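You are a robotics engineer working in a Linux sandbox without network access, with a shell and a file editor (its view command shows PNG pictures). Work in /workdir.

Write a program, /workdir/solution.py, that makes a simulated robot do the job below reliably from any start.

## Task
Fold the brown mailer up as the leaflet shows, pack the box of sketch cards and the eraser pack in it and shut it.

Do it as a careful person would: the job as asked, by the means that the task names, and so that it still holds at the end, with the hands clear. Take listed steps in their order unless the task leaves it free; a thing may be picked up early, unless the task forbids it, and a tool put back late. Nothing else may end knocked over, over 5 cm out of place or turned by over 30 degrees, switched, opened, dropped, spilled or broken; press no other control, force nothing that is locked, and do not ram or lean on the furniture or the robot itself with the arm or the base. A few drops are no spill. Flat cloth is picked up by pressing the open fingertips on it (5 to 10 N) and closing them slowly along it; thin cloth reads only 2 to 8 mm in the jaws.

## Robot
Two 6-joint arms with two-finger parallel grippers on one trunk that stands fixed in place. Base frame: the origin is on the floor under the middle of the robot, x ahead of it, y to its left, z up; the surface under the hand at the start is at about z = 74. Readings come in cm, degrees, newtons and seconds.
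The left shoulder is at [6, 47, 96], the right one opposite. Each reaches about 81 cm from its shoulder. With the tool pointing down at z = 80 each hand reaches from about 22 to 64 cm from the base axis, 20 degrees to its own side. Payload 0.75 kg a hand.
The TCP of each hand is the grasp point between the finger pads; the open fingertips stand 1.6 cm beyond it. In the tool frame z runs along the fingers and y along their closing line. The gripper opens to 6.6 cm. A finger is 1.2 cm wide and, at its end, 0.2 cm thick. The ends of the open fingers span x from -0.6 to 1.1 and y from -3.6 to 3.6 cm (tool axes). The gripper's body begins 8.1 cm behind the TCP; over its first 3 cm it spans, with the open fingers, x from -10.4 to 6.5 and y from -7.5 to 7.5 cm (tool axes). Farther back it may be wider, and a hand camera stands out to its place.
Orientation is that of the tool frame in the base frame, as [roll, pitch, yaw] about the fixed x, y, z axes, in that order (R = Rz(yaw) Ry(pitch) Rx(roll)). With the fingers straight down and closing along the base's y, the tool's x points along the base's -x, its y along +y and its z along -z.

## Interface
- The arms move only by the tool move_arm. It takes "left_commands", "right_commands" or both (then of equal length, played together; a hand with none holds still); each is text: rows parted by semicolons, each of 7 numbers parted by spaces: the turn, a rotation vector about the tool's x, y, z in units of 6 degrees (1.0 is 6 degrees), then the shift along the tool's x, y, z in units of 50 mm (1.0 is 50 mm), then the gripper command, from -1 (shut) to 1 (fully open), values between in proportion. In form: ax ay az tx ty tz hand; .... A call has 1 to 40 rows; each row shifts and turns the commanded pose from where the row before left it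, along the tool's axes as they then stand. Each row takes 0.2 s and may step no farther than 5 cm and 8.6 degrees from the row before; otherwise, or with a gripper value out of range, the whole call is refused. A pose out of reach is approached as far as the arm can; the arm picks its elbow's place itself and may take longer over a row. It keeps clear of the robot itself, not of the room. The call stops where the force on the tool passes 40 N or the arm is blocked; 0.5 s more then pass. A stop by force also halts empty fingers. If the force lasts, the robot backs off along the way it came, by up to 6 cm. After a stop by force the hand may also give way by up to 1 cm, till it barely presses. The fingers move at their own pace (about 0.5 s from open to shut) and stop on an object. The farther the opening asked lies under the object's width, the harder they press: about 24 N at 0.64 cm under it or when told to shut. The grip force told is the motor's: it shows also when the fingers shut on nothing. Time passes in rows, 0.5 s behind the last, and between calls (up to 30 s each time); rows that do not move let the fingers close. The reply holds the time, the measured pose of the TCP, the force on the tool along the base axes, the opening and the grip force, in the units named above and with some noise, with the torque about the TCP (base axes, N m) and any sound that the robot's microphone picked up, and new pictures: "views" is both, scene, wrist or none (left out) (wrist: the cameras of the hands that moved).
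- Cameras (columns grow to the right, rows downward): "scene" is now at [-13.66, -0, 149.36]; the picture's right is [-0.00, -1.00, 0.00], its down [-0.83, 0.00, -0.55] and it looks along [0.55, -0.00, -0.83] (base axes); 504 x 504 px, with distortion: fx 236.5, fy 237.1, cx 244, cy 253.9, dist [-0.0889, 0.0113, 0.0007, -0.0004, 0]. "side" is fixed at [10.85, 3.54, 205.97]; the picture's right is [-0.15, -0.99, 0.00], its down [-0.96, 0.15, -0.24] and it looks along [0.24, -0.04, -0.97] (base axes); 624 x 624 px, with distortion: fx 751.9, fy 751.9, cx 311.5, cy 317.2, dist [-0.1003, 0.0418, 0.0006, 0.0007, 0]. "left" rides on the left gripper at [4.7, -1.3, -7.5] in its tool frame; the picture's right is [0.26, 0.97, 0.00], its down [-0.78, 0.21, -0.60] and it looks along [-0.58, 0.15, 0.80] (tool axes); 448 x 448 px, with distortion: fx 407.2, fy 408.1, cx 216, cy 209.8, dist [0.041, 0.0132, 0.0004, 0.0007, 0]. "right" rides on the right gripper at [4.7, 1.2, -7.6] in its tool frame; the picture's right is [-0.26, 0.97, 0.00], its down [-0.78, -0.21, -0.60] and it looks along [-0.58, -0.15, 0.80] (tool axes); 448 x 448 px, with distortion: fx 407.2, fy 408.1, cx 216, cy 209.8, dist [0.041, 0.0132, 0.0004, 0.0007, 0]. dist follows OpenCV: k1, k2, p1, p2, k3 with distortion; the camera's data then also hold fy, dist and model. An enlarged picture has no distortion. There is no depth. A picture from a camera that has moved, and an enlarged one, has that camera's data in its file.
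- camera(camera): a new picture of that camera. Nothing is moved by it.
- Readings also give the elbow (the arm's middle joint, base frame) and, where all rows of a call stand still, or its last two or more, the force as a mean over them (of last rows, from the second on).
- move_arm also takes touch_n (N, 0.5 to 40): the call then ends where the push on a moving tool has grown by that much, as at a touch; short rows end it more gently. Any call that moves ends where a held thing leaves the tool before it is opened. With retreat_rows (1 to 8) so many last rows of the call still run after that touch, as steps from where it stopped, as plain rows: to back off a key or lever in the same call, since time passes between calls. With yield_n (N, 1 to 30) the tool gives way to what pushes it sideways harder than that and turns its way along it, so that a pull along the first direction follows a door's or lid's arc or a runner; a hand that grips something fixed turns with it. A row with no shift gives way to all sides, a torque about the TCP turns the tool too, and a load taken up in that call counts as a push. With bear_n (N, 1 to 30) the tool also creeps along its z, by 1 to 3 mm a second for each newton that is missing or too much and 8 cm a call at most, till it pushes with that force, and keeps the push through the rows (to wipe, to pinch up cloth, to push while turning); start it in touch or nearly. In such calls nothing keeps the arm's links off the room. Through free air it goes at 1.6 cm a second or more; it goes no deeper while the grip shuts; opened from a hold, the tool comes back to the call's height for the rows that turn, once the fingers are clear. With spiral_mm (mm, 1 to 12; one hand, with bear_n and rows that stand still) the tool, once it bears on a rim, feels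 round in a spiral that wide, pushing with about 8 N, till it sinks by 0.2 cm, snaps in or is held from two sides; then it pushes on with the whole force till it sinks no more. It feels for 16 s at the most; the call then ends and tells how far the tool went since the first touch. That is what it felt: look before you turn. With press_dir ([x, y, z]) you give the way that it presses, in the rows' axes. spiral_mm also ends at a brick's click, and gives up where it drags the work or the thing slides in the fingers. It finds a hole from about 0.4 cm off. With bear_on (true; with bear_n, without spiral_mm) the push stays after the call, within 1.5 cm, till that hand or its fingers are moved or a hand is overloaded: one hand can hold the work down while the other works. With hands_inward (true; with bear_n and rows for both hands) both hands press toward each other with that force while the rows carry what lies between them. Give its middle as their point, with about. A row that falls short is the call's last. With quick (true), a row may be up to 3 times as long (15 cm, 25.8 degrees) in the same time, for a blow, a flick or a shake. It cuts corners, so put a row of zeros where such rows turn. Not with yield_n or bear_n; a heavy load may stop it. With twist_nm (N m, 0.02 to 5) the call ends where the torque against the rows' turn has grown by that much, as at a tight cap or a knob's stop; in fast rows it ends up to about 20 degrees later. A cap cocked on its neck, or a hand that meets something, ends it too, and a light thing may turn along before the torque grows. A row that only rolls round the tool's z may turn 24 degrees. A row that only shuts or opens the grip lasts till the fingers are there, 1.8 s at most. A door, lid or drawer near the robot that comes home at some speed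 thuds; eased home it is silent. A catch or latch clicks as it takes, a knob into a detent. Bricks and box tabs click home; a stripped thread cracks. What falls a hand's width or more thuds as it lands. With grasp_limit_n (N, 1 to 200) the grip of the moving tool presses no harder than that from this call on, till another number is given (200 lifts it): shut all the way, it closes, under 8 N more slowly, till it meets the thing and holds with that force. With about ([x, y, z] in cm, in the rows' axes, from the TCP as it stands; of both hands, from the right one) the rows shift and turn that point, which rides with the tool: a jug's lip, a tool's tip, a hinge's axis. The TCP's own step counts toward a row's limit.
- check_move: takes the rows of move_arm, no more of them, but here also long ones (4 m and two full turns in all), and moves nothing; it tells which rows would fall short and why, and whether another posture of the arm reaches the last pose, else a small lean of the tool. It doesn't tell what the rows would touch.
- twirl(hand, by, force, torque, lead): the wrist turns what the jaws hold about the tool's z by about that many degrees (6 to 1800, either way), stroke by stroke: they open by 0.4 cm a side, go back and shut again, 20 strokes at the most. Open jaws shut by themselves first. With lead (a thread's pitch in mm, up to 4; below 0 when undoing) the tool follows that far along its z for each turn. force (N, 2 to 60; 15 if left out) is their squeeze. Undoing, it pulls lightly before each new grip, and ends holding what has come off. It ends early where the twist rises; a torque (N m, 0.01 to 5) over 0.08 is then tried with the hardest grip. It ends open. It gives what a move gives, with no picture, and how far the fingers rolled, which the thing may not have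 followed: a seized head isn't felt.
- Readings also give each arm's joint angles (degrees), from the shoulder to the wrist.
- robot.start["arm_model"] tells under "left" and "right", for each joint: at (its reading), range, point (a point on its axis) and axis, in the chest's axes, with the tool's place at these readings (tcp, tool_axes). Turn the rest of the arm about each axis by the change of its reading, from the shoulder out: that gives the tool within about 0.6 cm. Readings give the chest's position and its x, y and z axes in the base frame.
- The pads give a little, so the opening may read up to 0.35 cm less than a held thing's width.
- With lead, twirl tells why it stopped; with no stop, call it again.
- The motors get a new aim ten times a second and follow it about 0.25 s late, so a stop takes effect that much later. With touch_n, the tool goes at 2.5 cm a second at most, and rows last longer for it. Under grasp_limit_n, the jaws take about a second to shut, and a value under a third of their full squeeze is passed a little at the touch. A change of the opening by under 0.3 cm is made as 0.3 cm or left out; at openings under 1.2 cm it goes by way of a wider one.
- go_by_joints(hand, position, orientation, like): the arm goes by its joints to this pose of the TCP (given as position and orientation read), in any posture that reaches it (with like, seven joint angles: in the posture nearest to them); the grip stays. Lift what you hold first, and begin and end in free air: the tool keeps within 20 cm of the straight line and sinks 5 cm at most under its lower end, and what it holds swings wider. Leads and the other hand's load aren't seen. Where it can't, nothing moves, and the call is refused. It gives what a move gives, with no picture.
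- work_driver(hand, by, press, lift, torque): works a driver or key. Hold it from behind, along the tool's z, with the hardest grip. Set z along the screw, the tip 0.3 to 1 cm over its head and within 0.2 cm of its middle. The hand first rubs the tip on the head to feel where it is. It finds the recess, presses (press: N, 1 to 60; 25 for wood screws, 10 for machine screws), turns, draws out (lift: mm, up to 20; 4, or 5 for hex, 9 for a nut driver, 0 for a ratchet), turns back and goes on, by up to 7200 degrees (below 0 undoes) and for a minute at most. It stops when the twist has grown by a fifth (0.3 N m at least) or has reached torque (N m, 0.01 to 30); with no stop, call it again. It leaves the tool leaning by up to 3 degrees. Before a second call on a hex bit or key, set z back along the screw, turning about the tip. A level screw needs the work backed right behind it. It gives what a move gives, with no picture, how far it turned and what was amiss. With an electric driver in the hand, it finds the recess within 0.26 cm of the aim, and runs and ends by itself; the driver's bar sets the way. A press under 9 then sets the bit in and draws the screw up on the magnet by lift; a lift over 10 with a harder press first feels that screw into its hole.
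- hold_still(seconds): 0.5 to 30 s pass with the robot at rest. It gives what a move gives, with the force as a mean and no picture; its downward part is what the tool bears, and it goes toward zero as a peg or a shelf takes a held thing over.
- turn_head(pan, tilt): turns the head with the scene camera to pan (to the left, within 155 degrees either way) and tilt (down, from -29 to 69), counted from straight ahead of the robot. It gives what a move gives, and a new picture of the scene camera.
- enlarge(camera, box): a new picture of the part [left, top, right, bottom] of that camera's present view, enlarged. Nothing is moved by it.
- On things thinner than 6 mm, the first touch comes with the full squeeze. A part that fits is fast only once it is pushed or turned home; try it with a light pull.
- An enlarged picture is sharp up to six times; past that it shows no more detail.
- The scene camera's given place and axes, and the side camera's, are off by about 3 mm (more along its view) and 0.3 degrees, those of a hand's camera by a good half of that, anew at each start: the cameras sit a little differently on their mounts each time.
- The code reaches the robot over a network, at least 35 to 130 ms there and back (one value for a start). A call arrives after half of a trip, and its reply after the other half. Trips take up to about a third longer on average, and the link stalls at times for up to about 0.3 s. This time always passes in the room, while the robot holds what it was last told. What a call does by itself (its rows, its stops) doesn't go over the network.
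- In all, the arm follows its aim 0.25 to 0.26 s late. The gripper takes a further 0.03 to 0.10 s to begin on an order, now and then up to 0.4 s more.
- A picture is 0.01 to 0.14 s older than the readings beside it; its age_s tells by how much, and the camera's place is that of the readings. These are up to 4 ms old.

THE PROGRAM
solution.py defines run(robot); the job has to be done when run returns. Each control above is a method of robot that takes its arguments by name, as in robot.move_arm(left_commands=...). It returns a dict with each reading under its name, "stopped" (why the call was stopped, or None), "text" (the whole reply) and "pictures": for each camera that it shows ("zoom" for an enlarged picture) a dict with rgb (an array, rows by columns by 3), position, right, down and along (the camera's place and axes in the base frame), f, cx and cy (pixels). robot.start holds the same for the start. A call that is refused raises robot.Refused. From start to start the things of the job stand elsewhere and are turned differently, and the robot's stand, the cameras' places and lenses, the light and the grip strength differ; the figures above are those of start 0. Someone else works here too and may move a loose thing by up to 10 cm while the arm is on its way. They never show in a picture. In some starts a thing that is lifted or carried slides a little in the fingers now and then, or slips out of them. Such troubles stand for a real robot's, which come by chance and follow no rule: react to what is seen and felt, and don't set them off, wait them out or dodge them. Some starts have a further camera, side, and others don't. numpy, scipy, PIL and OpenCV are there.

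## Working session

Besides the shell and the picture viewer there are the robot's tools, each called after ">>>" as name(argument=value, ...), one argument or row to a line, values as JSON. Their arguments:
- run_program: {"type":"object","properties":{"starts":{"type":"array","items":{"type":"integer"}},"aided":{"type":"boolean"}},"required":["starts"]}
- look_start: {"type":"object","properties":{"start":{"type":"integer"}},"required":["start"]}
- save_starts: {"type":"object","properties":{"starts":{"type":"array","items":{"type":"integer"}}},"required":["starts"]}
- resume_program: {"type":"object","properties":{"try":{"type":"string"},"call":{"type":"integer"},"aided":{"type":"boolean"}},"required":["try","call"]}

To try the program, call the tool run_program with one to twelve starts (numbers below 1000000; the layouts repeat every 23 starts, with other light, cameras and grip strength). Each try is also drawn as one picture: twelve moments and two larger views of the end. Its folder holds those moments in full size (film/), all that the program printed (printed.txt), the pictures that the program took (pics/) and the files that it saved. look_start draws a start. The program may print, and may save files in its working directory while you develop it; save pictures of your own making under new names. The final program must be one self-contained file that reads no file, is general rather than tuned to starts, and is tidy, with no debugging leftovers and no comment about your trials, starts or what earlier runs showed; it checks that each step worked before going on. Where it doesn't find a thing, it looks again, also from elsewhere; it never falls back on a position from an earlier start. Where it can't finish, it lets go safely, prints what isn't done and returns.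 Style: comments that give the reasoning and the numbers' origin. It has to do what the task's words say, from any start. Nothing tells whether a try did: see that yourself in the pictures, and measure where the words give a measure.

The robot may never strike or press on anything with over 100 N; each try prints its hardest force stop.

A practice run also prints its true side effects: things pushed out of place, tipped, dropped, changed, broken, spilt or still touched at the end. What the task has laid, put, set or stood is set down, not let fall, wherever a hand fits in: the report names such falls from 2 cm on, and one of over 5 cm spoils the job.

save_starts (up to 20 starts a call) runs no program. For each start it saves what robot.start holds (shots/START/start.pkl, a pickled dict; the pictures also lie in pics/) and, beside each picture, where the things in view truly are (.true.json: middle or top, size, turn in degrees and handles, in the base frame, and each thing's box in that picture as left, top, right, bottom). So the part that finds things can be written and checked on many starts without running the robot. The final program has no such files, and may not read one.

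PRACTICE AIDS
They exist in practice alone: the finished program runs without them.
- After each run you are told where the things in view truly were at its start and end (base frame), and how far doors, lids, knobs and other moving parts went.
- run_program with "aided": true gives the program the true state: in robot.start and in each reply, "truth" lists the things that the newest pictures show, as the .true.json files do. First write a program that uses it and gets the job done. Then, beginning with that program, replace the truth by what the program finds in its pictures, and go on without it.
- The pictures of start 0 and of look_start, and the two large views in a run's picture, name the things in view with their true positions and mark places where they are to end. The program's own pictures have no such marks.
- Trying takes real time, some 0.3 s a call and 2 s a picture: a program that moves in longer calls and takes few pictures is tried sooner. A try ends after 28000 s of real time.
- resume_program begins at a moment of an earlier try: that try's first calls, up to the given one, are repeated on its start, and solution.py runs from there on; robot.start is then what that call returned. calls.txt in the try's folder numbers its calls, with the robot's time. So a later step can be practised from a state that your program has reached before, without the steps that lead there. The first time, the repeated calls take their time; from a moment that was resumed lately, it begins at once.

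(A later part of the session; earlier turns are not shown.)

```bash
cd /workdir && cat src/g_fold.py
```

```text
# ---------------------------------------------------------------------------
# Folding the tray. A crease springs back to about 0.6 of the angle at which it
# was held for 12 s, so whatever is to stay upright is first bent far beyond.
# Poses are worked out for the left side and mirrored for the right.
# ---------------------------------------------------------------------------

SET_TIME = 14           # seconds for which a crease is held
END = {"front": -1, "back": 1}      # the sign of u at each of these walls


def blend(x, table):
    """Interpolate the rows of a table by its first column."""
    table = np.array(table, float)
    return [np.interp(x, table[:, 0], column) for column in table[:, 1:].T]


def steps(a, b, size=10):
    return list(np.linspace(a, b, int(np.ceil(abs(b - a) / size)) + 1))


def edgewise(end, swivel):
    """A hand that pinches a flat panel from its left edge; the wrist swivels toward the given end."""
    return turn(Z, -end * swivel) @ np.array([[end, 0, 0], [0, 0, -1], [0, end, 0]])


class Fold(Sight):
    def drag(self, goal):
        """Slide the mailer to the pose goal, with a hand pressed on each of the flat side walls."""
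        u = 4 if self.angles["back"] < 10 else 0       # under the blank's middle, or clear of the lid
        track = [between(self.M, goal, f) for f in (0, 0.25, 0.5, 0.75, 1)]
        ways = {s: [pose(apply(M, [u, s * 13, CARD]), aim(s, 18, 0, 0)) for M in track] for s in SIDES}
        self.come({s: [shifted(ways[s][0], 8 * Z), shifted(ways[s][0], Z)] for s in SIDES}, 0)
        self.arms.move({s: ways[s][:1] * 2 for s in SIDES}, push={s: [0 * Z, -7 * Z] for s in SIDES}, speed=0.5)
        ends = {s: ways[s][-1][:3, 3] - self.arms[s].lag for s in SIDES}
        self.arms.move({s: ways[s][1:] for s in SIDES}, speed=0.8)
        for _ in range(2):          # friction holds the soft arms back
            miss = {s: np.clip(ends[s] - self.arms[s].now[:3, 3], -1.5, 1.5) * [1, 1, 0] for s in SIDES}
            if max(map(norm, miss.values())) > 0.3:
                self.arms.move({s: shifted(self.arms[s].goal, miss[s]) for s in SIDES}, speed=0.3)
        slack = {s: shifted(self.arms[s].goal, -self.arms[s].lag * [1, 1, 0]) for s in SIDES}
        self.leave({s: [T, T, shifted(T, Z), shifted(T, 8 * Z)] for s, T in slack.items()},
                   push={s: [-7 * Z, 0 * Z] for s in SIDES})
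        self.M = goal

    def tow(self, goal):
        """Slide the mailer to the pose goal by its upright front wall."""
        side = LEFT if self.M[1, 3] > goal[1, 3] else RIGHT
        grip = pose([-HALF_U - 3.0 * cos(self.angles["front"]), side * 2.5, 3.0], aim(side, 10, 0, 90))
        self.come({side: [shifted(self.M @ grip, 8 * Z), shifted(self.M @ grip, 3.5 * Z)]}, 3.0)
        self.arms.move({side: self.M @ grip}, speed=1)
        self.pinch(side)
        self.arms.move({side: [between(self.M, goal, f) @ grip for f in (0.25, 0.5, 0.75, 1)]}, speed=0.6, rest=1)
        self.arms.move({}, grip={side: 3.0}, rest=1)
        self.leave({side: [shifted(goal @ grip, 8 * Z)]})
        self.M = goal

    def pry_ear(self, side, name):
        """Raise a flat ear by the friction of a fingertip on its cut edge; it stays some millimetres up."""
        opening, force, top, outward = 4.2, 3.5, 36, self.along(side, 0, 1, 0)

        def at(angle, beyond=0.0):
            tip = apply(about([0, EAR_V, CARD / 2], turn(X, angle)), [END[name] * 8.0, 14.42 + beyond, 0.0])
            return finger(self.place(side, *tip, aim(side, 10 - 0.7 * angle, 0, 0)), opening, outward)

        self.hold(-side, self.place(-side, END[name] * 8.3, 6, CARD, aim(-side, 25, 0, -90)), 3.0)
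        self.come({side: [shifted(at(0, 0.6), 8 * Z), shifted(at(0, 0.6), Z)]}, opening)
        self.arms.move({side: [at(0, 0.6), at(0, 0.6), at(0), at(0)]}, speed=0.3,
                       push={side: [0 * Z, -2 * Z, -2 * Z, -force * outward]})
        angles = steps(0, top, 4)
        self.arms.move({side: [at(a) for a in angles]}, speed=0.25,
                       push={side: [self.along(side, 0, -force * cos(a), -force * sin(a)) for a in angles]})
        self.arms.move({side: [at(top), at(top, 1.0)]}, push={side: 0 * Z}, speed=0.5)
        self.leave({side: [shifted(at(top, 1.5), 6 * Z)]})
        self.unhold(-side)

    def raise_wall(self, side, name):
        """Get a finger under the ear that is pried up, pinch it, and swing the front or back wall up by it."""
        end, ear, first, peak = END[name], (name + " ear", LEFT), max(0, self.angles[name]), 135
        grasp = [3.7, 1.6]              # the fingertips' distance from the wall's crease and from the ear's

        def bend(wall):
            """The ear's angle that keeps the hand above the table."""
            return np.interp(wall, (30, 60, 90, 150), (29, 17, 2, -28))

        @noted(self, lambda wall: {name: wall, (ear[0], side): bend(wall)})
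        def at(wall):
            F = panel_frames({name: wall, ear: bend(wall)})[ear]
            tip = [end * (HALF_U + grasp[0]), EAR_V + grasp[1], CARD / 2]
            return self.M @ mirrored(side, F @ pose(tip, edgewise(end, 36)))

        @noted(self, lambda wall, angle, *more: {name: max(wall, first), (ear[0], side): angle})
        def scoop(wall, angle, u, depth, opening, under=0.0):
            tip = folded(ear, {name: max(wall, first), ear: angle}, end * u, EAR_V + depth, -CARD / 2 - under)
            tip = apply(self.M, np.maximum(tip, [-99, 0, 0.3]) * [1, side, 1])
            return finger(pose(tip, at(taken)[:3, :3]), opening, -Z)

        def load(wall):
            return 2.5 * self.along(side, -end * sin(wall), 0, cos(wall))

        taken = max(30, first)
        holder = (-1, 0, CARD, aim(-side, 0, -30, 0)) if name == "back" else (-1, 1, CARD, aim(-side, 0, -17, 180))
        self.hold(-side, self.place(-side, *holder), OPEN)
        start = scoop(0, 0, 8.4, 6.3, 3.5, 0.5)
        self.come({side: [shifted(start, 8 * Z), shifted(start, 0.8 * Z)]}, 3.5)
        self.arms.move({side: [start, scoop(0, 0, 8.4, 4.6, 3.5, 0.5), scoop(0, 20, 8.5, 4.3, 3.5, 0.3),
                               scoop(0, 36, 8.7, 4.0, 3.5, 0.1), scoop(0, 38, 9.6, 1.6, 3.5, 0.1),
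                               scoop(4, 36, 9.6, 1.6, 2.2), scoop(16, 33, 9.6, 1.6, 1.5),
                               scoop(30, 30, 9.6, 1.6, 1.3), at(taken)]},
                       grip={side: [3.5] * 5 + [2.2, 1.5, 1.3, 0]},
                       push={side: [0 * Z] * 5 + [load(0), load(taken)]}, speed=0.4, rest=2)
        self.expect_card(side)
        for a, b in ((taken, max(taken, 55)), (max(taken, 55), 90)):
            self.arms.move({side: [at(w) for w in steps(a, b)]}, push={side: [load(w) for w in steps(a, b)]}, speed=0.6)
            # The ear slips in the fingers while it lines up with them.
            u, v, w = apply(inv(self.M), self.arms[side].now[:3, 3]) * [end, side, 1] - [HALF_U, EAR_V, CARD / 2]
            grasp[:] = u * cos(b) + w * sin(b), v / cos(bend(b))
        self.expect_card(side)
        self.arms.move({side: at(90)}, push={side: -3 * Z})
        self.unhold(-side)
        self.arms.move({side: [at(w) for w in steps(90, peak)]}, speed=0.6)
        self.robot.hold_still(seconds=5)
        self.arms.move({side: [at(w) for w in steps(peak, 75)]}, speed=0.6)
        self.arms.move({side: [at(75)] * 2}, push={side: 0 * Z}, grip={side: [0, 3.5]}, rest=1)
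        self.leave({side: [at(75) @ pose(-8 * Z)]})
        self.angles[name], self.angles[ear[0], side] = 72, 0

    def set_wall(self, name, goal):
        """Bend a raised wall far over by both its ears, so that it stays upright; slide the mailer to goal with it."""
        end, ear, first, peak = END[name], (name + " ear", LEFT), self.angles[name], 161
        bent = {s: self.angles[ear[0], s] for s in SIDES}

        def bend(side, wall):
            """The ears turn back as the wall goes down, which keeps the wrists above the table."""
            return np.interp(wall, (min(first, 95), 120, 160), (np.clip(bent[side], -10, 15), -26, -44))

        @noted(self, lambda side, wall: {name: wall, **{(ear[0], s): bend(s, wall) for s in SIDES}})
        def at(side, wall):
            F = panel_frames({name: wall, ear: bend(side, wall)})[ear]
            return self.M @ mirrored(side, F @ pose([end * (HALF_U + 3.7), EAR_V + 1.3, CARD / 2], edgewise(end, 33)))

        def swing(a, b):
            self.arms.move({s: [at(s, w) for w in steps(a, b)] for s in SIDES}, speed=0.6,
                           push={s: [-np.interp(w, (85, 110, 150), (0, 3, 6)) * Z for w in steps(a, b)] for s in SIDES})

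        self.come({s: [shifted(at(s, first) @ pose(-7 * Z), 5 * Z), at(s, first) @ pose(-6 * Z)] for s in SIDES}, 3.8)
        self.arms.move({s: at(s, first) for s in SIDES}, speed=1.2)
        self.pinch(*SIDES)
        start, ways = self.M, []
        for f in (0.25, 0.5, 0.75, 1):
            self.M = between(start, goal, f)
            ways.append({s: at(s, first) for s in SIDES})
        self.arms.move({s: [way[s] for way in ways] for s in SIDES}, speed=0.7)
        swing(first, peak)
        self.robot.hold_still(seconds=SET_TIME)
        swing(peak, 92)
        self.arms.move({}, grip={s: 3.5 for s in SIDES}, push={s: 0 * Z for s in SIDES}, rest=2)
        self.leave({s: [at(s, 92) @ pose(-7 * Z)] for s in SIDES})
        self.angles.update({name: 91, **{(ear[0], s): -15 for s in SIDES}})

    def hold_floor(self, side):
        self.hold(side, self.place(side, -1.7, 3.2, CARD, aim(side, 22, -8, 90)))

    def fold_ear(self, side, name):
        """Sweep an ear round with one finger and pinch it flat against its wall; it springs back to a right angle."""
        end, ear, wall = END[name], (name + " ear", LEFT), self.angles[name]

        def gap(bend):
            return np.interp(bend, (90, 120, 150), (4.4, 3.6, 2.3))

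        @noted(self, lambda bend: {(ear[0], side): max(bend, 0)})
        def at(bend):
            height, radius, lean = blend(bend, ((60, 1.5, 4.0, 45), (140, 2.9, 2.8, 59 if name == "back" else 45)))
            tip = folded(ear, {name: wall, ear: bend}, end * (HALF_U + height), EAR_V + radius, -CARD)
            R = turn(Y, end * (90 - wall)) @ aim(LEFT, lean, 0, -90)
            return self.M @ mirrored(side, finger(pose(tip, R), gap(bend), -end * X))

        def sweep(a, b):
            bends = steps(a, b, 15)
            self.arms.move({side: [at(b) for b in bends]}, grip={side: [gap(b) for b in bends]}, speed=0.8)

        first = min(self.angles[ear[0], side], 60) - 25
        self.come({side: [shifted(at(first) @ pose(-6 * Z), 5 * Z), at(first) @ pose(-5 * Z)]}, gap(0))
        sweep(first, 90)
        self.expect_at(side, within=1.8)
        sweep(90, 150)
        self.expect_at(side, within=1.5)
        self.arms.move({}, grip={side: 0}, rest=3)
        sweep(150, 75)
        self.leave({side: [at(75) @ pose(-9 * Z)]})
        self.angles[ear[0], side] = 92

    def lift_side(self, side):
        """Bend a side wall up, so that it stays well clear of the table.

        The other hand tilts the blank by its front wall, to let a finger in under the edge.
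        """
        other, opening, top = -side, 3.5, 85

        @noted(self, lambda angle, *more: {("outer", side): angle})
        def at(angle, beyond=0.0):
            radius, lean = blend(angle, ((0, 9.9, 42), (40, 8.8, 40), (85, 8.5, 25)))
            tip = [-3.2, HALF_V + (radius + beyond) * cos(angle), max(0.4, radius * sin(angle))]
            return finger(self.place(side, *tip, aim(side, lean, 0, 0)), opening, -Z)

        wall = self.place(other, -HALF_U - 2.7 * cos(self.angles["front"]), 2.5, 2.8, aim(other, 10, 0, 90))
        tilted = shifted(about(wall[:3, 3], turn(self.along(side, side, 0, 0), 3)) @ wall, 1.5 * Z)
        self.come({other: [shifted(wall, 8 * Z), shifted(wall, 3.5 * Z)],
                   side: [shifted(at(0, 2.6), 8 * Z), shifted(at(0, 2.6), 2 * Z)]}, opening)
        self.arms.move({other: wall, side: at(0, 2.6)}, speed=1)
        self.pinch(other)
        self.arms.move({other: tilted}, speed=0.4)
        self.arms.move({side: at(0)}, speed=0.5)
        self.arms.move({side: [at(10), at(20)], other: wall}, push={other: [0 * Z, -6 * Z]}, speed=0.5)
        self.arms.move({side: [at(a) for a in steps(20, top)]}, speed=0.8)
        self.arms.move({side: [at(a) for a in steps(top, 30)] + [at(30) @ pose(-5 * Z)]}, speed=1.5)
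        self.arms.move({}, grip={other: opening}, push={other: 0 * Z}, rest=1)
        self.leave({s: [shifted(self.arms[s].goal, 8 * Z)] for s in SIDES})
        self.angles["outer", side] = 37

    def roll_side(self, side):
        """Stand a side wall up, roll its inner half over the ears and pinch it till its tabs click in.

        The upper finger leads the inner wall round; from half way the lower one holds the outer wall upright.
        """
        def creases(wall, roll, side=LEFT):
            rim = np.interp(roll, (0, 20, 113, 180), (0, 11, 99, 95))       # the rim's crease gives first
            return {("outer", side): wall, ("rim", side): rim, ("inner", side): roll - rim}

        def touch(wall, roll):
            return folded(("inner", LEFT), creases(wall, roll), -2.4, 15.3 + 4.1, -CARD)

        @noted(self, lambda wall, roll, *more: creases(wall, roll, side))
        def at(wall, roll, lean, twist, opening):
            T = pose(touch(wall, roll), aim(LEFT, lean, 0, twist - 180))
            return self.M @ mirrored(side, finger(T, opening, Z - Y))

        def rocked(lean):
            return self.place(side, -2.4, 8.97, 1.3, aim(side, lean, 0, 180))

        first = min(self.angles["outer", side], 60) - 12
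        way = [(a, *blend(a, ((first, 0, 50, 85, 1.3), (first + 20, 15, 48, 75, 1.3), (90, 20, 36, 40, 6.0))))
               for a in steps(first, 90)]
        for roll in steps(35, 165, 13):
            _, v, w = touch(90, roll)
            lean = np.clip(np.degrees(np.arctan2(w - 3.2, 9.5 - v)), 0, 30)
            twist = np.interp(lean, (15, 30), (0, 24))
            way.append((90, roll, lean, twist, 6.0 if roll < 75 else min(6.2, (9.5 - v) / cos(lean) / cos(twist))))
        start = at(*way[0])
        self.hold_floor(-side)
        self.come({side: [shifted(start, self.along(side, 0, 5, 8)), shifted(start, self.along(side, 0, 4, 0))]}, 1.3)
        for part in (way[:-11], way[-11:-6], way[-6:-3], way[-3:]):
            # The lower finger has to rub down the outer wall, against about 7 N.
            self.arms.move({side: [at(*p) for p in part]}, grip={side: [p[-1] for p in part]}, speed=0.6,
                           push={side: [-np.interp(p[1], (90, 135), (0, 7)) * Z for p in part]})
            self.expect_at(side, within=3)
        self.arms.move({side: rocked(-3)}, grip={side: 2.0}, push={side: 0 * Z}, speed=0.4)
        # The tabs drag on the floor on their way to the slots: rocking the pinch with a light lift gets them on.
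        for _ in range(3):
            self.arms.move({}, grip={side: 0}, rest=1)
            self.arms.move({side: rocked(5)}, push={side: 2 * Z}, speed=0.25, rest=2)
            if self.arms[side].width < 1.2:         # two walls with an ear between them
                break
            self.arms.move({side: rocked(-3)}, grip={side: self.arms[side].width + 0.3}, push={side: 0 * Z}, speed=0.4)
        self.arms.move({side: rocked(-6)}, push={side: -6 * Z}, speed=0.25, rest=2)
        self.arms.move({side: rocked(0)}, grip={side: 1.6}, push={side: 0 * Z}, rest=2)
        self.arms.move({}, grip={side: 3}, rest=1)
        self.leave({side: [rocked(0) @ pose(-10 * Z)]})
        self.unhold(-side)
        self.angles.update({("outer", side): 89.5, ("rim", side): 84, ("inner", side): 95})
```

```bash
cd /workdir && cat src/h_pack.py src/i_lid.py src/j_job.py
```

```text
# ---------------------------------------------------------------------------
# Moving the two things that are to be packed
# ---------------------------------------------------------------------------

# The outermost corners of a hand, from its fingertips: the fingers' rail, the two cameras and the wrist.
BODY = np.array([(x, y * way, z) for way in SIDES for x, y, z in (
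    (1.9, 7.5, -8.9), (-1.9, 7.5, -8.9), (-10.5, 2.2, -11.2), (-11.7, 2.2, -13.7), (6.4, 2.4, -9.8), (0, 3.8, -22))])
PLATE_X, PLATE_TOP = 18.3, 82.2         # the front edge of the plate that the arms stand on


def item_grip(yaw, lean):
    """The hand's pose in the frame of a thing on the table; it takes it 0.8 cm above the table."""
    return pose([0, 0, 0.8], turn(Z, yaw) @ aim(LEFT, 0, lean, 180))


PACKING_LEAN = -14      # keeps the hand's camera off the open lid
CARRY = 1.2             # things travel so low that a slip does no harm


class Pack(Fold):
    def leeway(self, side, poses):
        """How well a hand can follow the poses: the least of its margins, each about in cm."""
        hand, (plan_y, reach) = self.arms[side], (self.lane, 58.5)
        q = hand.posture(poses[0])
        least = np.inf
        for T in poses:
            q = hand.inverse(T, q)
            P = apply(T, BODY)
            u, v, w = apply(inv(self.M), P).T
            height = 22 if self.angles["back"] > 10 else 0
            least = min(least, np.minimum(q - hand.limits[:, 0], hand.limits[:, 1] - q).min() / 4, q[4] / 4 - 1,
                        reach + 1.5 - norm(apply(T, [0, 0, -21.55]) - hand.points[1]),
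                        P[:, 2].min() - TABLE - 1,
                        np.maximum(P[:, 0] - PLATE_X, P[:, 2] - PLATE_TOP).min(),
                        np.hypot(P[:, 0] - 6, np.abs(P[:, 1]) - 47).min() - 8,       # the arms' own feet
                        np.maximum.reduce([np.abs(u - 5.9) - 2, np.abs(v) - 13, w - height]).min())     # the open lid
        return least

    def intrusion(self, T):
        """How far the hand at T stands out toward the leaflet behind the work and the easel to its left."""
        P = apply(T, BODY)
        near_easel = P[(P[:, 0] > 40) & (P[:, 2] < 94), 1]
        return max(0, P[:, 0].max() - max(57, T[0, 3])) + max(0, near_easel.max(initial=0) - max(self.lane + 30, T[1, 3] + 2))

    def carry_way(self, A, B, yaw):
        """A thing's poses from A to B, turning by yaw on the way; the turn comes late, away from where it lay."""
        return [flat_pose(*(A[:2, 3] + (B[:2, 3] - A[:2, 3]) * min(1, 1.4 * f)), TABLE + CARRY,
                          yaw_of(A) + yaw * max(0, (f - 0.3) / 0.7))
                for f in np.linspace(0, 1, int(abs(yaw) / 20) + 5)]

    def plan(self, item, A, B, grips, slews=(0,)):
        """The best grip and way to take a thing from A to B, either end ahead or slewed; None if there is none."""
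        best = (np.inf, None)
        for yaw, lean in grips:
            G = item_grip(yaw, lean)
            if self.leeway(item.side, [A @ G]) < 1.5:
                continue
            for slew in slews:
                least = (yaw_of(B) + slew - yaw_of(A) + 90) % 180 - 90
                for turned in (least, least - 180, least + 180):
                    way = self.carry_way(A, B, turned)
                    cost = abs(turned) / 60 + abs(lean) / 10 + abs(slew) / 4 + 0.5 * (yaw % 180 > 0) \
                        + max(self.intrusion(W @ G) for W in way)
                    if len(slews) == 1 and (way[-1] @ G)[:3, 0] @ B[:3, 0] < 0:
                        continue            # for packing, the hand has to arrive the one way round
                    if cost < best[0]:
                        margin = self.leeway(item.side, [W @ G for W in way])
                        cost += 3 * max(0, 3.5 - margin)
                        if margin > 1.5 and cost < best[0]:
                            best = cost, (G, way)
        return best[1]

    def pick(self, item, A, G):
        side, T = item.side, A @ G
        width = item.size[1] if abs(G[1, 1]) > 0.5 else item.size[0]
        self.come({side: [shifted(T, 9 * Z), shifted(T, 3 * Z)]}, OPEN)
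        self.arms.move({side: T}, speed=0.8, rest=1)
        if self.arms[side].lag[2] < -0.5:
            raise Trouble("a finger came down on %s" % item.name)
        self.arms.move({}, grip={side: 0}, grasp_limit_n=12)        # light cartons: half the full squeeze
        if abs(self.arms[side].width - width) > 0.45:
            raise Trouble("%s was not gripped" % item.name)
        self.arms.carrying = True

    def expect_held(self, item, width):
        if abs(self.arms[item.side].width - width) > 0.45:
            raise Trouble("%s slipped out of the fingers" % item.name)

    def put(self, item, T, spare=OPEN):
        """Set a held thing down with the hand at T, and go."""
        side = item.side
        self.arms.move({side: [T, T]}, push={side: [0 * Z, -2 * Z]}, speed=0.5, rest=1)
        self.arms.carrying = False
        self.arms.move({}, grip={side: min(OPEN, self.arms[side].width + spare)}, push={side: 0 * Z},
                       grasp_limit_n=200, rest=2)
        self.leave({side: [T @ pose(-2.5 * Z), T @ pose(-11 * Z)]})

    def waiting_place(self, item):
        """Where a thing is out of the way of the blank and the hands, and handy for packing."""
        x, y, yaw = item.waits
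        outline = np.vstack([apply(self.M @ F, lift(PANELS[name].outline, 0))
                             for name, F in panel_frames(self.angles).items()])
        beside = item.side * outline[np.abs(outline[:, 0] - x) < 8, 1]
        return flat_pose(x, item.side * max(item.side * (y + self.lane), beside.max(initial=0) + 5.5), TABLE, yaw)

    def set_aside(self, item, A):
        grips = [(yaw, lean) for yaw in range(0, 360, 90 if item.size[0] < 6 else 180) for lean in (0, -15, 15, -30, 30, 42)]
        plan = self.plan(item, A, self.waiting_place(item), grips, (0, 45, -45, 90))
        if plan is None:
            raise Trouble("%s is out of reach" % item.name)
        G, way = plan
        self.pick(item, A, G)
        self.arms.move({item.side: [W @ G for W in way]}, speed=2)
        self.put(item, shifted(way[-1] @ G, -CARRY * Z))

    def packing_plan(self, item, A):
        beside = self.M @ pose([-2, item.side * 17, 0])
        return self.plan(item, A, beside, [(0, PACKING_LEAN), (180, PACKING_LEAN)])

    def pack(self, item, A, plan):
        """Carry a thing low to the side of the tray, over its wall, and down to its floor."""
        side, (G, way) = item.side, plan
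        beside = way[-1] @ G
        inside = self.M @ pose([*item.goes, CARD]) @ item_grip(0, PACKING_LEAN)
        over = [shifted(beside, (6.7 - CARRY) * Z), shifted(inside, 6.5 * Z), shifted(inside, 5.8 * Z)]
        self.pick(item, A, G)
        width = self.arms[side].width
        self.arms.move({side: [W @ G for W in way]}, speed=2)
        self.expect_held(item, width)
        self.arms.move({side: over + [shifted(inside, 1.5 * Z)]}, speed=1.3)
        self.expect_held(item, width)
        if self.arms[side].lag[2] < -1.3:           # it has come down on a wall
            self.arms.move({side: over[::-1] + [beside]}, speed=1.5)
            self.put(item, shifted(beside, -CARRY * Z))
            raise Trouble("%s did not go in" % item.name)
        self.put(item, inside, spare=0.7)           # the open fingers have little room between the walls


# ---------------------------------------------------------------------------
# Shutting the lid. Wings and tuck flap are bent no more than needed, since it
# is their spring against the walls that keeps the lid down.
# ---------------------------------------------------------------------------

TUCK_U = 22.65          # the tuck flap's crease in the flat blank
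RIM_TOP = 5.6


class Lid(Pack):
    def hold_rim(self, side, u, v):
        """Hold the box down on a side wall; the fingers come in from outside, past the wing."""
        T = self.place(side, u, v, RIM_TOP, aim(side, 20, -3, 90))
        self.come({side: [shifted(T, self.along(side, 0, 4, 6)), shifted(T, self.along(side, 0, 1, 1))]}, 0)
        self.arms.move({side: [shifted(T, 0.6 * Z), T, T]}, push={side: [0 * Z, 0 * Z, -15 * Z]}, speed=0.5)
        self.expect_at(side)

    def bend_flap(self, side):
        """Pinch the tuck flap by its end and turn it in."""
        first, peak = self.angles["tuck"], 118

        @noted(self, lambda bend: {"tuck": bend})
        def at(bend):
            F = panel_frames({**self.angles, "tuck": bend})["tuck"]
            return self.M @ mirrored(side, F @ pose([TUCK_U + 2.5, 6.0, CARD / 2], edgewise(1, 35)))

        self.hold_rim(-side, -2, 8.95)
        self.come({side: [at(first) @ pose(-7 * Z), at(first) @ pose(-4 * Z)]}, 3.5)
        self.arms.move({side: at(first)}, speed=1.2)
        self.pinch(side)
        self.arms.move({side: [at(b) for b in steps(first, peak) + steps(peak, 58)]}, speed=0.8)
        self.arms.move({}, grip={side: 3}, rest=1)
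        self.leave({side: [at(58) @ pose(-7 * Z)]})
        self.unhold(-side)
        self.angles["tuck"] = 57

    def wings_in(self, goal):
        """Pinch both wings, turn them in and lower the lid by them, till the side walls keep them in."""
        wing, lid, low = ("wing", LEFT), self.angles["lid"], 58
        bent = {s: self.angles["wing", s] for s in SIDES}

        @noted(self, lambda side, bend, lid: {("wing", side): bend, "lid": lid})
        def at(side, bend, lid):
            tip = folded(wing, {**self.angles, "lid": lid, wing: bend}, 18.7, WING_V + 3.0)
            F = panel_frames({**self.angles, "lid": lid, wing: min(bend, 85)})[wing]      # the hands must not meet
            return self.M @ mirrored(side, pose(tip, F[:3, :3] @ edgewise(-1, -53 - 0.25 * lid)))

        self.come({s: [at(s, bent[s], lid) @ pose(-7 * Z), at(s, bent[s], lid) @ pose(-4 * Z)] for s in SIDES}, 3.5)
        self.arms.move({s: at(s, bent[s], lid) for s in SIDES}, speed=1.2)
        self.pinch(*SIDES)
        self.M = goal           # the wrists need room between the box and the robot
        self.arms.move({s: at(s, bent[s], 0) for s in SIDES}, speed=0.6)
        self.arms.move({s: [at(s, bent[s] + (92 - bent[s]) * f, 0) for f in steps(0, 1, 0.1)] for s in SIDES}, speed=0.6)
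        self.expect_card(*SIDES)
        lids = steps(0, low)
        loads = [-np.interp(a, (0, 20, 50), (0, 2, 4)) * self.along(LEFT, cos(a + 22), 0, sin(a + 22)) for a in lids]
        self.arms.move({s: [at(s, 92, a) for a in lids] for s in SIDES}, push={s: loads for s in SIDES}, speed=0.6)
        self.robot.hold_still(seconds=SET_TIME)
        self.arms.move({}, push={s: 0 * Z for s in SIDES})
        self.arms.move({}, grip={s: 1.6 for s in SIDES}, rest=1)
        out = {s: at(s, 92, low) @ pose(-3.5 * Z) for s in SIDES}
        self.leave({s: [out[s], shifted(out[s], self.along(s, 0, 6, 2))] for s in SIDES})
        self.angles.update({"lid": 30, "tuck": 48, **{("wing", s): 79 for s in SIDES}})

    def tuck_in(self, side):
        """Take the corner between lid and flap in the fingers, steer the flap behind the front wall and press down.

        The flap's tip passes the wall's top at a lid angle of 67 degrees, and has to be bent by 101 then.
        """
        lid, bend = self.angles["lid"], self.angles["tuck"]
        level = max(52, lid)            # here the flap still swings clear of the wall

        def spots(lid, bend, radius):
            angles = {**self.angles, "lid": lid, "tuck": bend}
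            return folded("lid", angles, TUCK_U - 3, 2, -CARD / 2), folded("tuck", angles, TUCK_U + radius, 2, -CARD / 2)

        def gap(*state):
            return min(6.2, norm(np.subtract(*spots(*state))))

        def leaning(lean):
            return turn(Y, lean) @ aim(LEFT, np.interp(lean, (-25, 0), (14, 24)), 0, -90)

        @noted(self, lambda lid, bend, radius: {"lid": lid, "tuck": bend})
        def at(*state):
            A, B = spots(*state)
            lean = min(np.interp(state[0], (30, 52), (-6, 4)), np.degrees(np.arctan2(B[2] - A[2], A[0] - B[0])))
            return self.M @ mirrored(side, finger(pose(B, leaning(lean)), gap(*state), -X))

        @noted(self, lambda lid, lean: {"lid": lid, "tuck": 95})
        def on_lid(lid, lean):
            return self.M @ mirrored(side, finger(pose(spots(lid, 90, 3)[0], leaning(lean)), 5.5, X))

        def go(states, inward, down):
            self.arms.move({side: [at(*p) for p in states]}, grip={side: [gap(*p) for p in states]},
                           push={side: self.along(side, inward, 0, -down)}, speed=0.5)
            self.expect_at(side, within=2)

        start = at(lid, bend, 1.2)
        self.come({side: [shifted(start, 3.5 * Z), shifted(start, 1.2 * Z)]}, gap(lid, bend, 1.2))
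        self.arms.move({side: [start, start]}, push={side: [0 * Z, -3 * Z]}, speed=0.5)
        go([(a, bend + 25, 1.2) for a in steps(lid, level, 7)], 0, 3)
        self.angles.update({"lid": level, **{("wing", s): 88 for s in SIDES}})
        self.hold_rim(-side, -0.5, 9.15)
        go([(level, bend + 22, 2.4), (level, bend + 22, 3.4)], 0, 2)
        go([(level, b, 3.4) for b in steps(bend + 22, 115, 8)], 1.8, 2)
        go([(a, 114, 3.4) for a in steps(level, 64, 5)], 1, 3.5)
        go([(a, 112, 3.4) for a in steps(64, 74, 4)], 0, 5.5)
        self.arms.move({side: on_lid(73, -22)}, grip={side: 5.5}, speed=0.5)
        self.arms.move({side: [on_lid(80, -15), on_lid(90, -12)]}, push={side: [-5 * Z, -9 * Z]}, speed=0.4, rest=2)
        self.expect_at(side, within=1.3)
        self.robot.hold_still(seconds=SET_TIME)
        self.unhold(-side)
        self.unhold(side)
        self.angles.update({"lid": 90, "tuck": 90})


# ---------------------------------------------------------------------------
# The job, in the leaflet's order
# ---------------------------------------------------------------------------

class Job(Lid):
    def until(self, done, step, what, creases=(), tries=4):
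        """Repeat a step till a new look shows it done; creases are those that it may have moved."""
        for _ in range(tries):
            if done():
                return
            try:
                step()
            except Trouble as trouble:
                print("%s: %s" % (what, trouble))
                self.withdraw()
            self.look(creases)
        if not done():
            raise Trouble(what)

    def station(self, x):
        return flat_pose(x, self.lane, TABLE, 0)

    def bring(self, x):
        """Get the mailer square to the robot and x cm before it, where both hands have room."""
        def there():
            return norm(self.M[:3, 3] - goal[:3, 3]) < 1.6 and abs(yaw_of(self.M)) < 4.5

        goal = self.station(x)
        self.until(there, lambda: (self.tow if self.angles["front"] > 60 else self.drag)(goal),
                   "bringing the mailer before the robot", tries=5)

    def clear_away(self, item):
        def waits():
            A, B = item.pose, self.waiting_place(item)
            return norm(A[:2, 3] - B[:2, 3]) < 3 and abs(A[:3, 0] @ B[:3, 0]) > cos(25)

        def step():
            try:
                self.set_aside(item, item.pose)
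            finally:
                item.pose = None

        def done():
            item.pose = self.find(item) if item.pose is None else item.pose
            return waits()

        item.pose = None
        self.until(done, step, "setting %s aside" % item.name, tries=6)

    def stand_wall(self, name, x, then):
        def step():
            self.bring(x if self.angles[name] < 50 or abs(self.M[0, 3] - then) > 2 else then)
            if self.angles[name] >= 55:
                return self.set_wall(name, self.station(then))
            if self.angles[name] < 6:
                self.pry_ear(RIGHT, name)
            self.raise_wall(RIGHT, name)

        self.until(lambda: self.angles[name] > 85, step, "standing the %s wall up" % name,
                   [name] + [(name + " ear", s) for s in SIDES], tries=7)

    def fold_ears(self, side):
        def open_ears():
            return [name for name in END if self.angles[name + " ear", side] < 78]

        def step():
            self.bring(41)
            self.hold_floor(-side)
            for name in open_ears():
                self.fold_ear(side, name)
            self.unhold(-side)

        self.until(lambda: not open_ears(), step, "folding the %s ears in" % NAME[side],
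                   [(name + " ear", side) for name in END])

    def lock_side(self, side):
        def locked():
            return self.angles["outer", side] > 84 and self.angles["rim", side] + self.angles["inner", side] > 170

        def step():
            self.bring(41)
            (self.lift_side if self.angles["outer", side] < 27 else self.roll_side)(side)

        self.until(locked, step, "rolling the %s wall in" % NAME[side],
                   [(name, side) for name in ("outer", "rim", "inner")], tries=7)

    def pack_item(self, item):
        def packed():
            item.pose = self.find(item)
            u, v, _ = apply(inv(self.M) @ item.pose, item.corners()).T
            return np.abs(v).max() < 8.0 and -5.3 < u.min() and u.max() < 6.2      # clear of wings and flap

        def step():
            self.bring(41)
            plan = self.packing_plan(item, item.pose)
            if plan is None:
                return self.set_aside(item, item.pose)
            self.pack(item, item.pose, plan)

        self.until(packed, step, "packing %s" % item.name, tries=7)

    def shut(self):
        def wings_held():
            return self.angles["lid"] > 18 and min(self.angles["wing", s] for s in SIDES) > 70

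        def step():
            if wings_held():
                self.tuck_in(RIGHT)
            elif self.angles["tuck"] < 35:
                self.bring(42)
                self.bend_flap(RIGHT)
            else:
                self.wings_in(flat_pose(47, 0, TABLE, 0))

        self.until(lambda: self.angles["lid"] > 86 and self.angles["tuck"] > 80, step, "shutting the lid",
                   ["lid", "tuck"] + [("wing", s) for s in SIDES], tries=9)

    def prepare(self):
        self.begin()
        self.calibrate()
        # The work stays on the robot's middle line, or right of it where the easel and the cup stand near.
        self.lane = float(np.clip(0.4 * self.M[1, 3], -4, 0))
        self.first_x = float(np.clip(self.M[0, 3] + 1, 32.5, 34))       # the flat lid must stop short of the leaflet

    def stages(self):
        return ([self.prepare] + [partial(self.clear_away, item) for item in ITEMS]
                + [lambda: self.stand_wall("back", self.first_x, 40), lambda: self.stand_wall("front", 40, 41)]
                + [partial(step, s) for step in (self.fold_ears, self.lock_side) for s in SIDES]
                + [partial(self.pack_item, item) for item in ITEMS] + [self.shut])
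```

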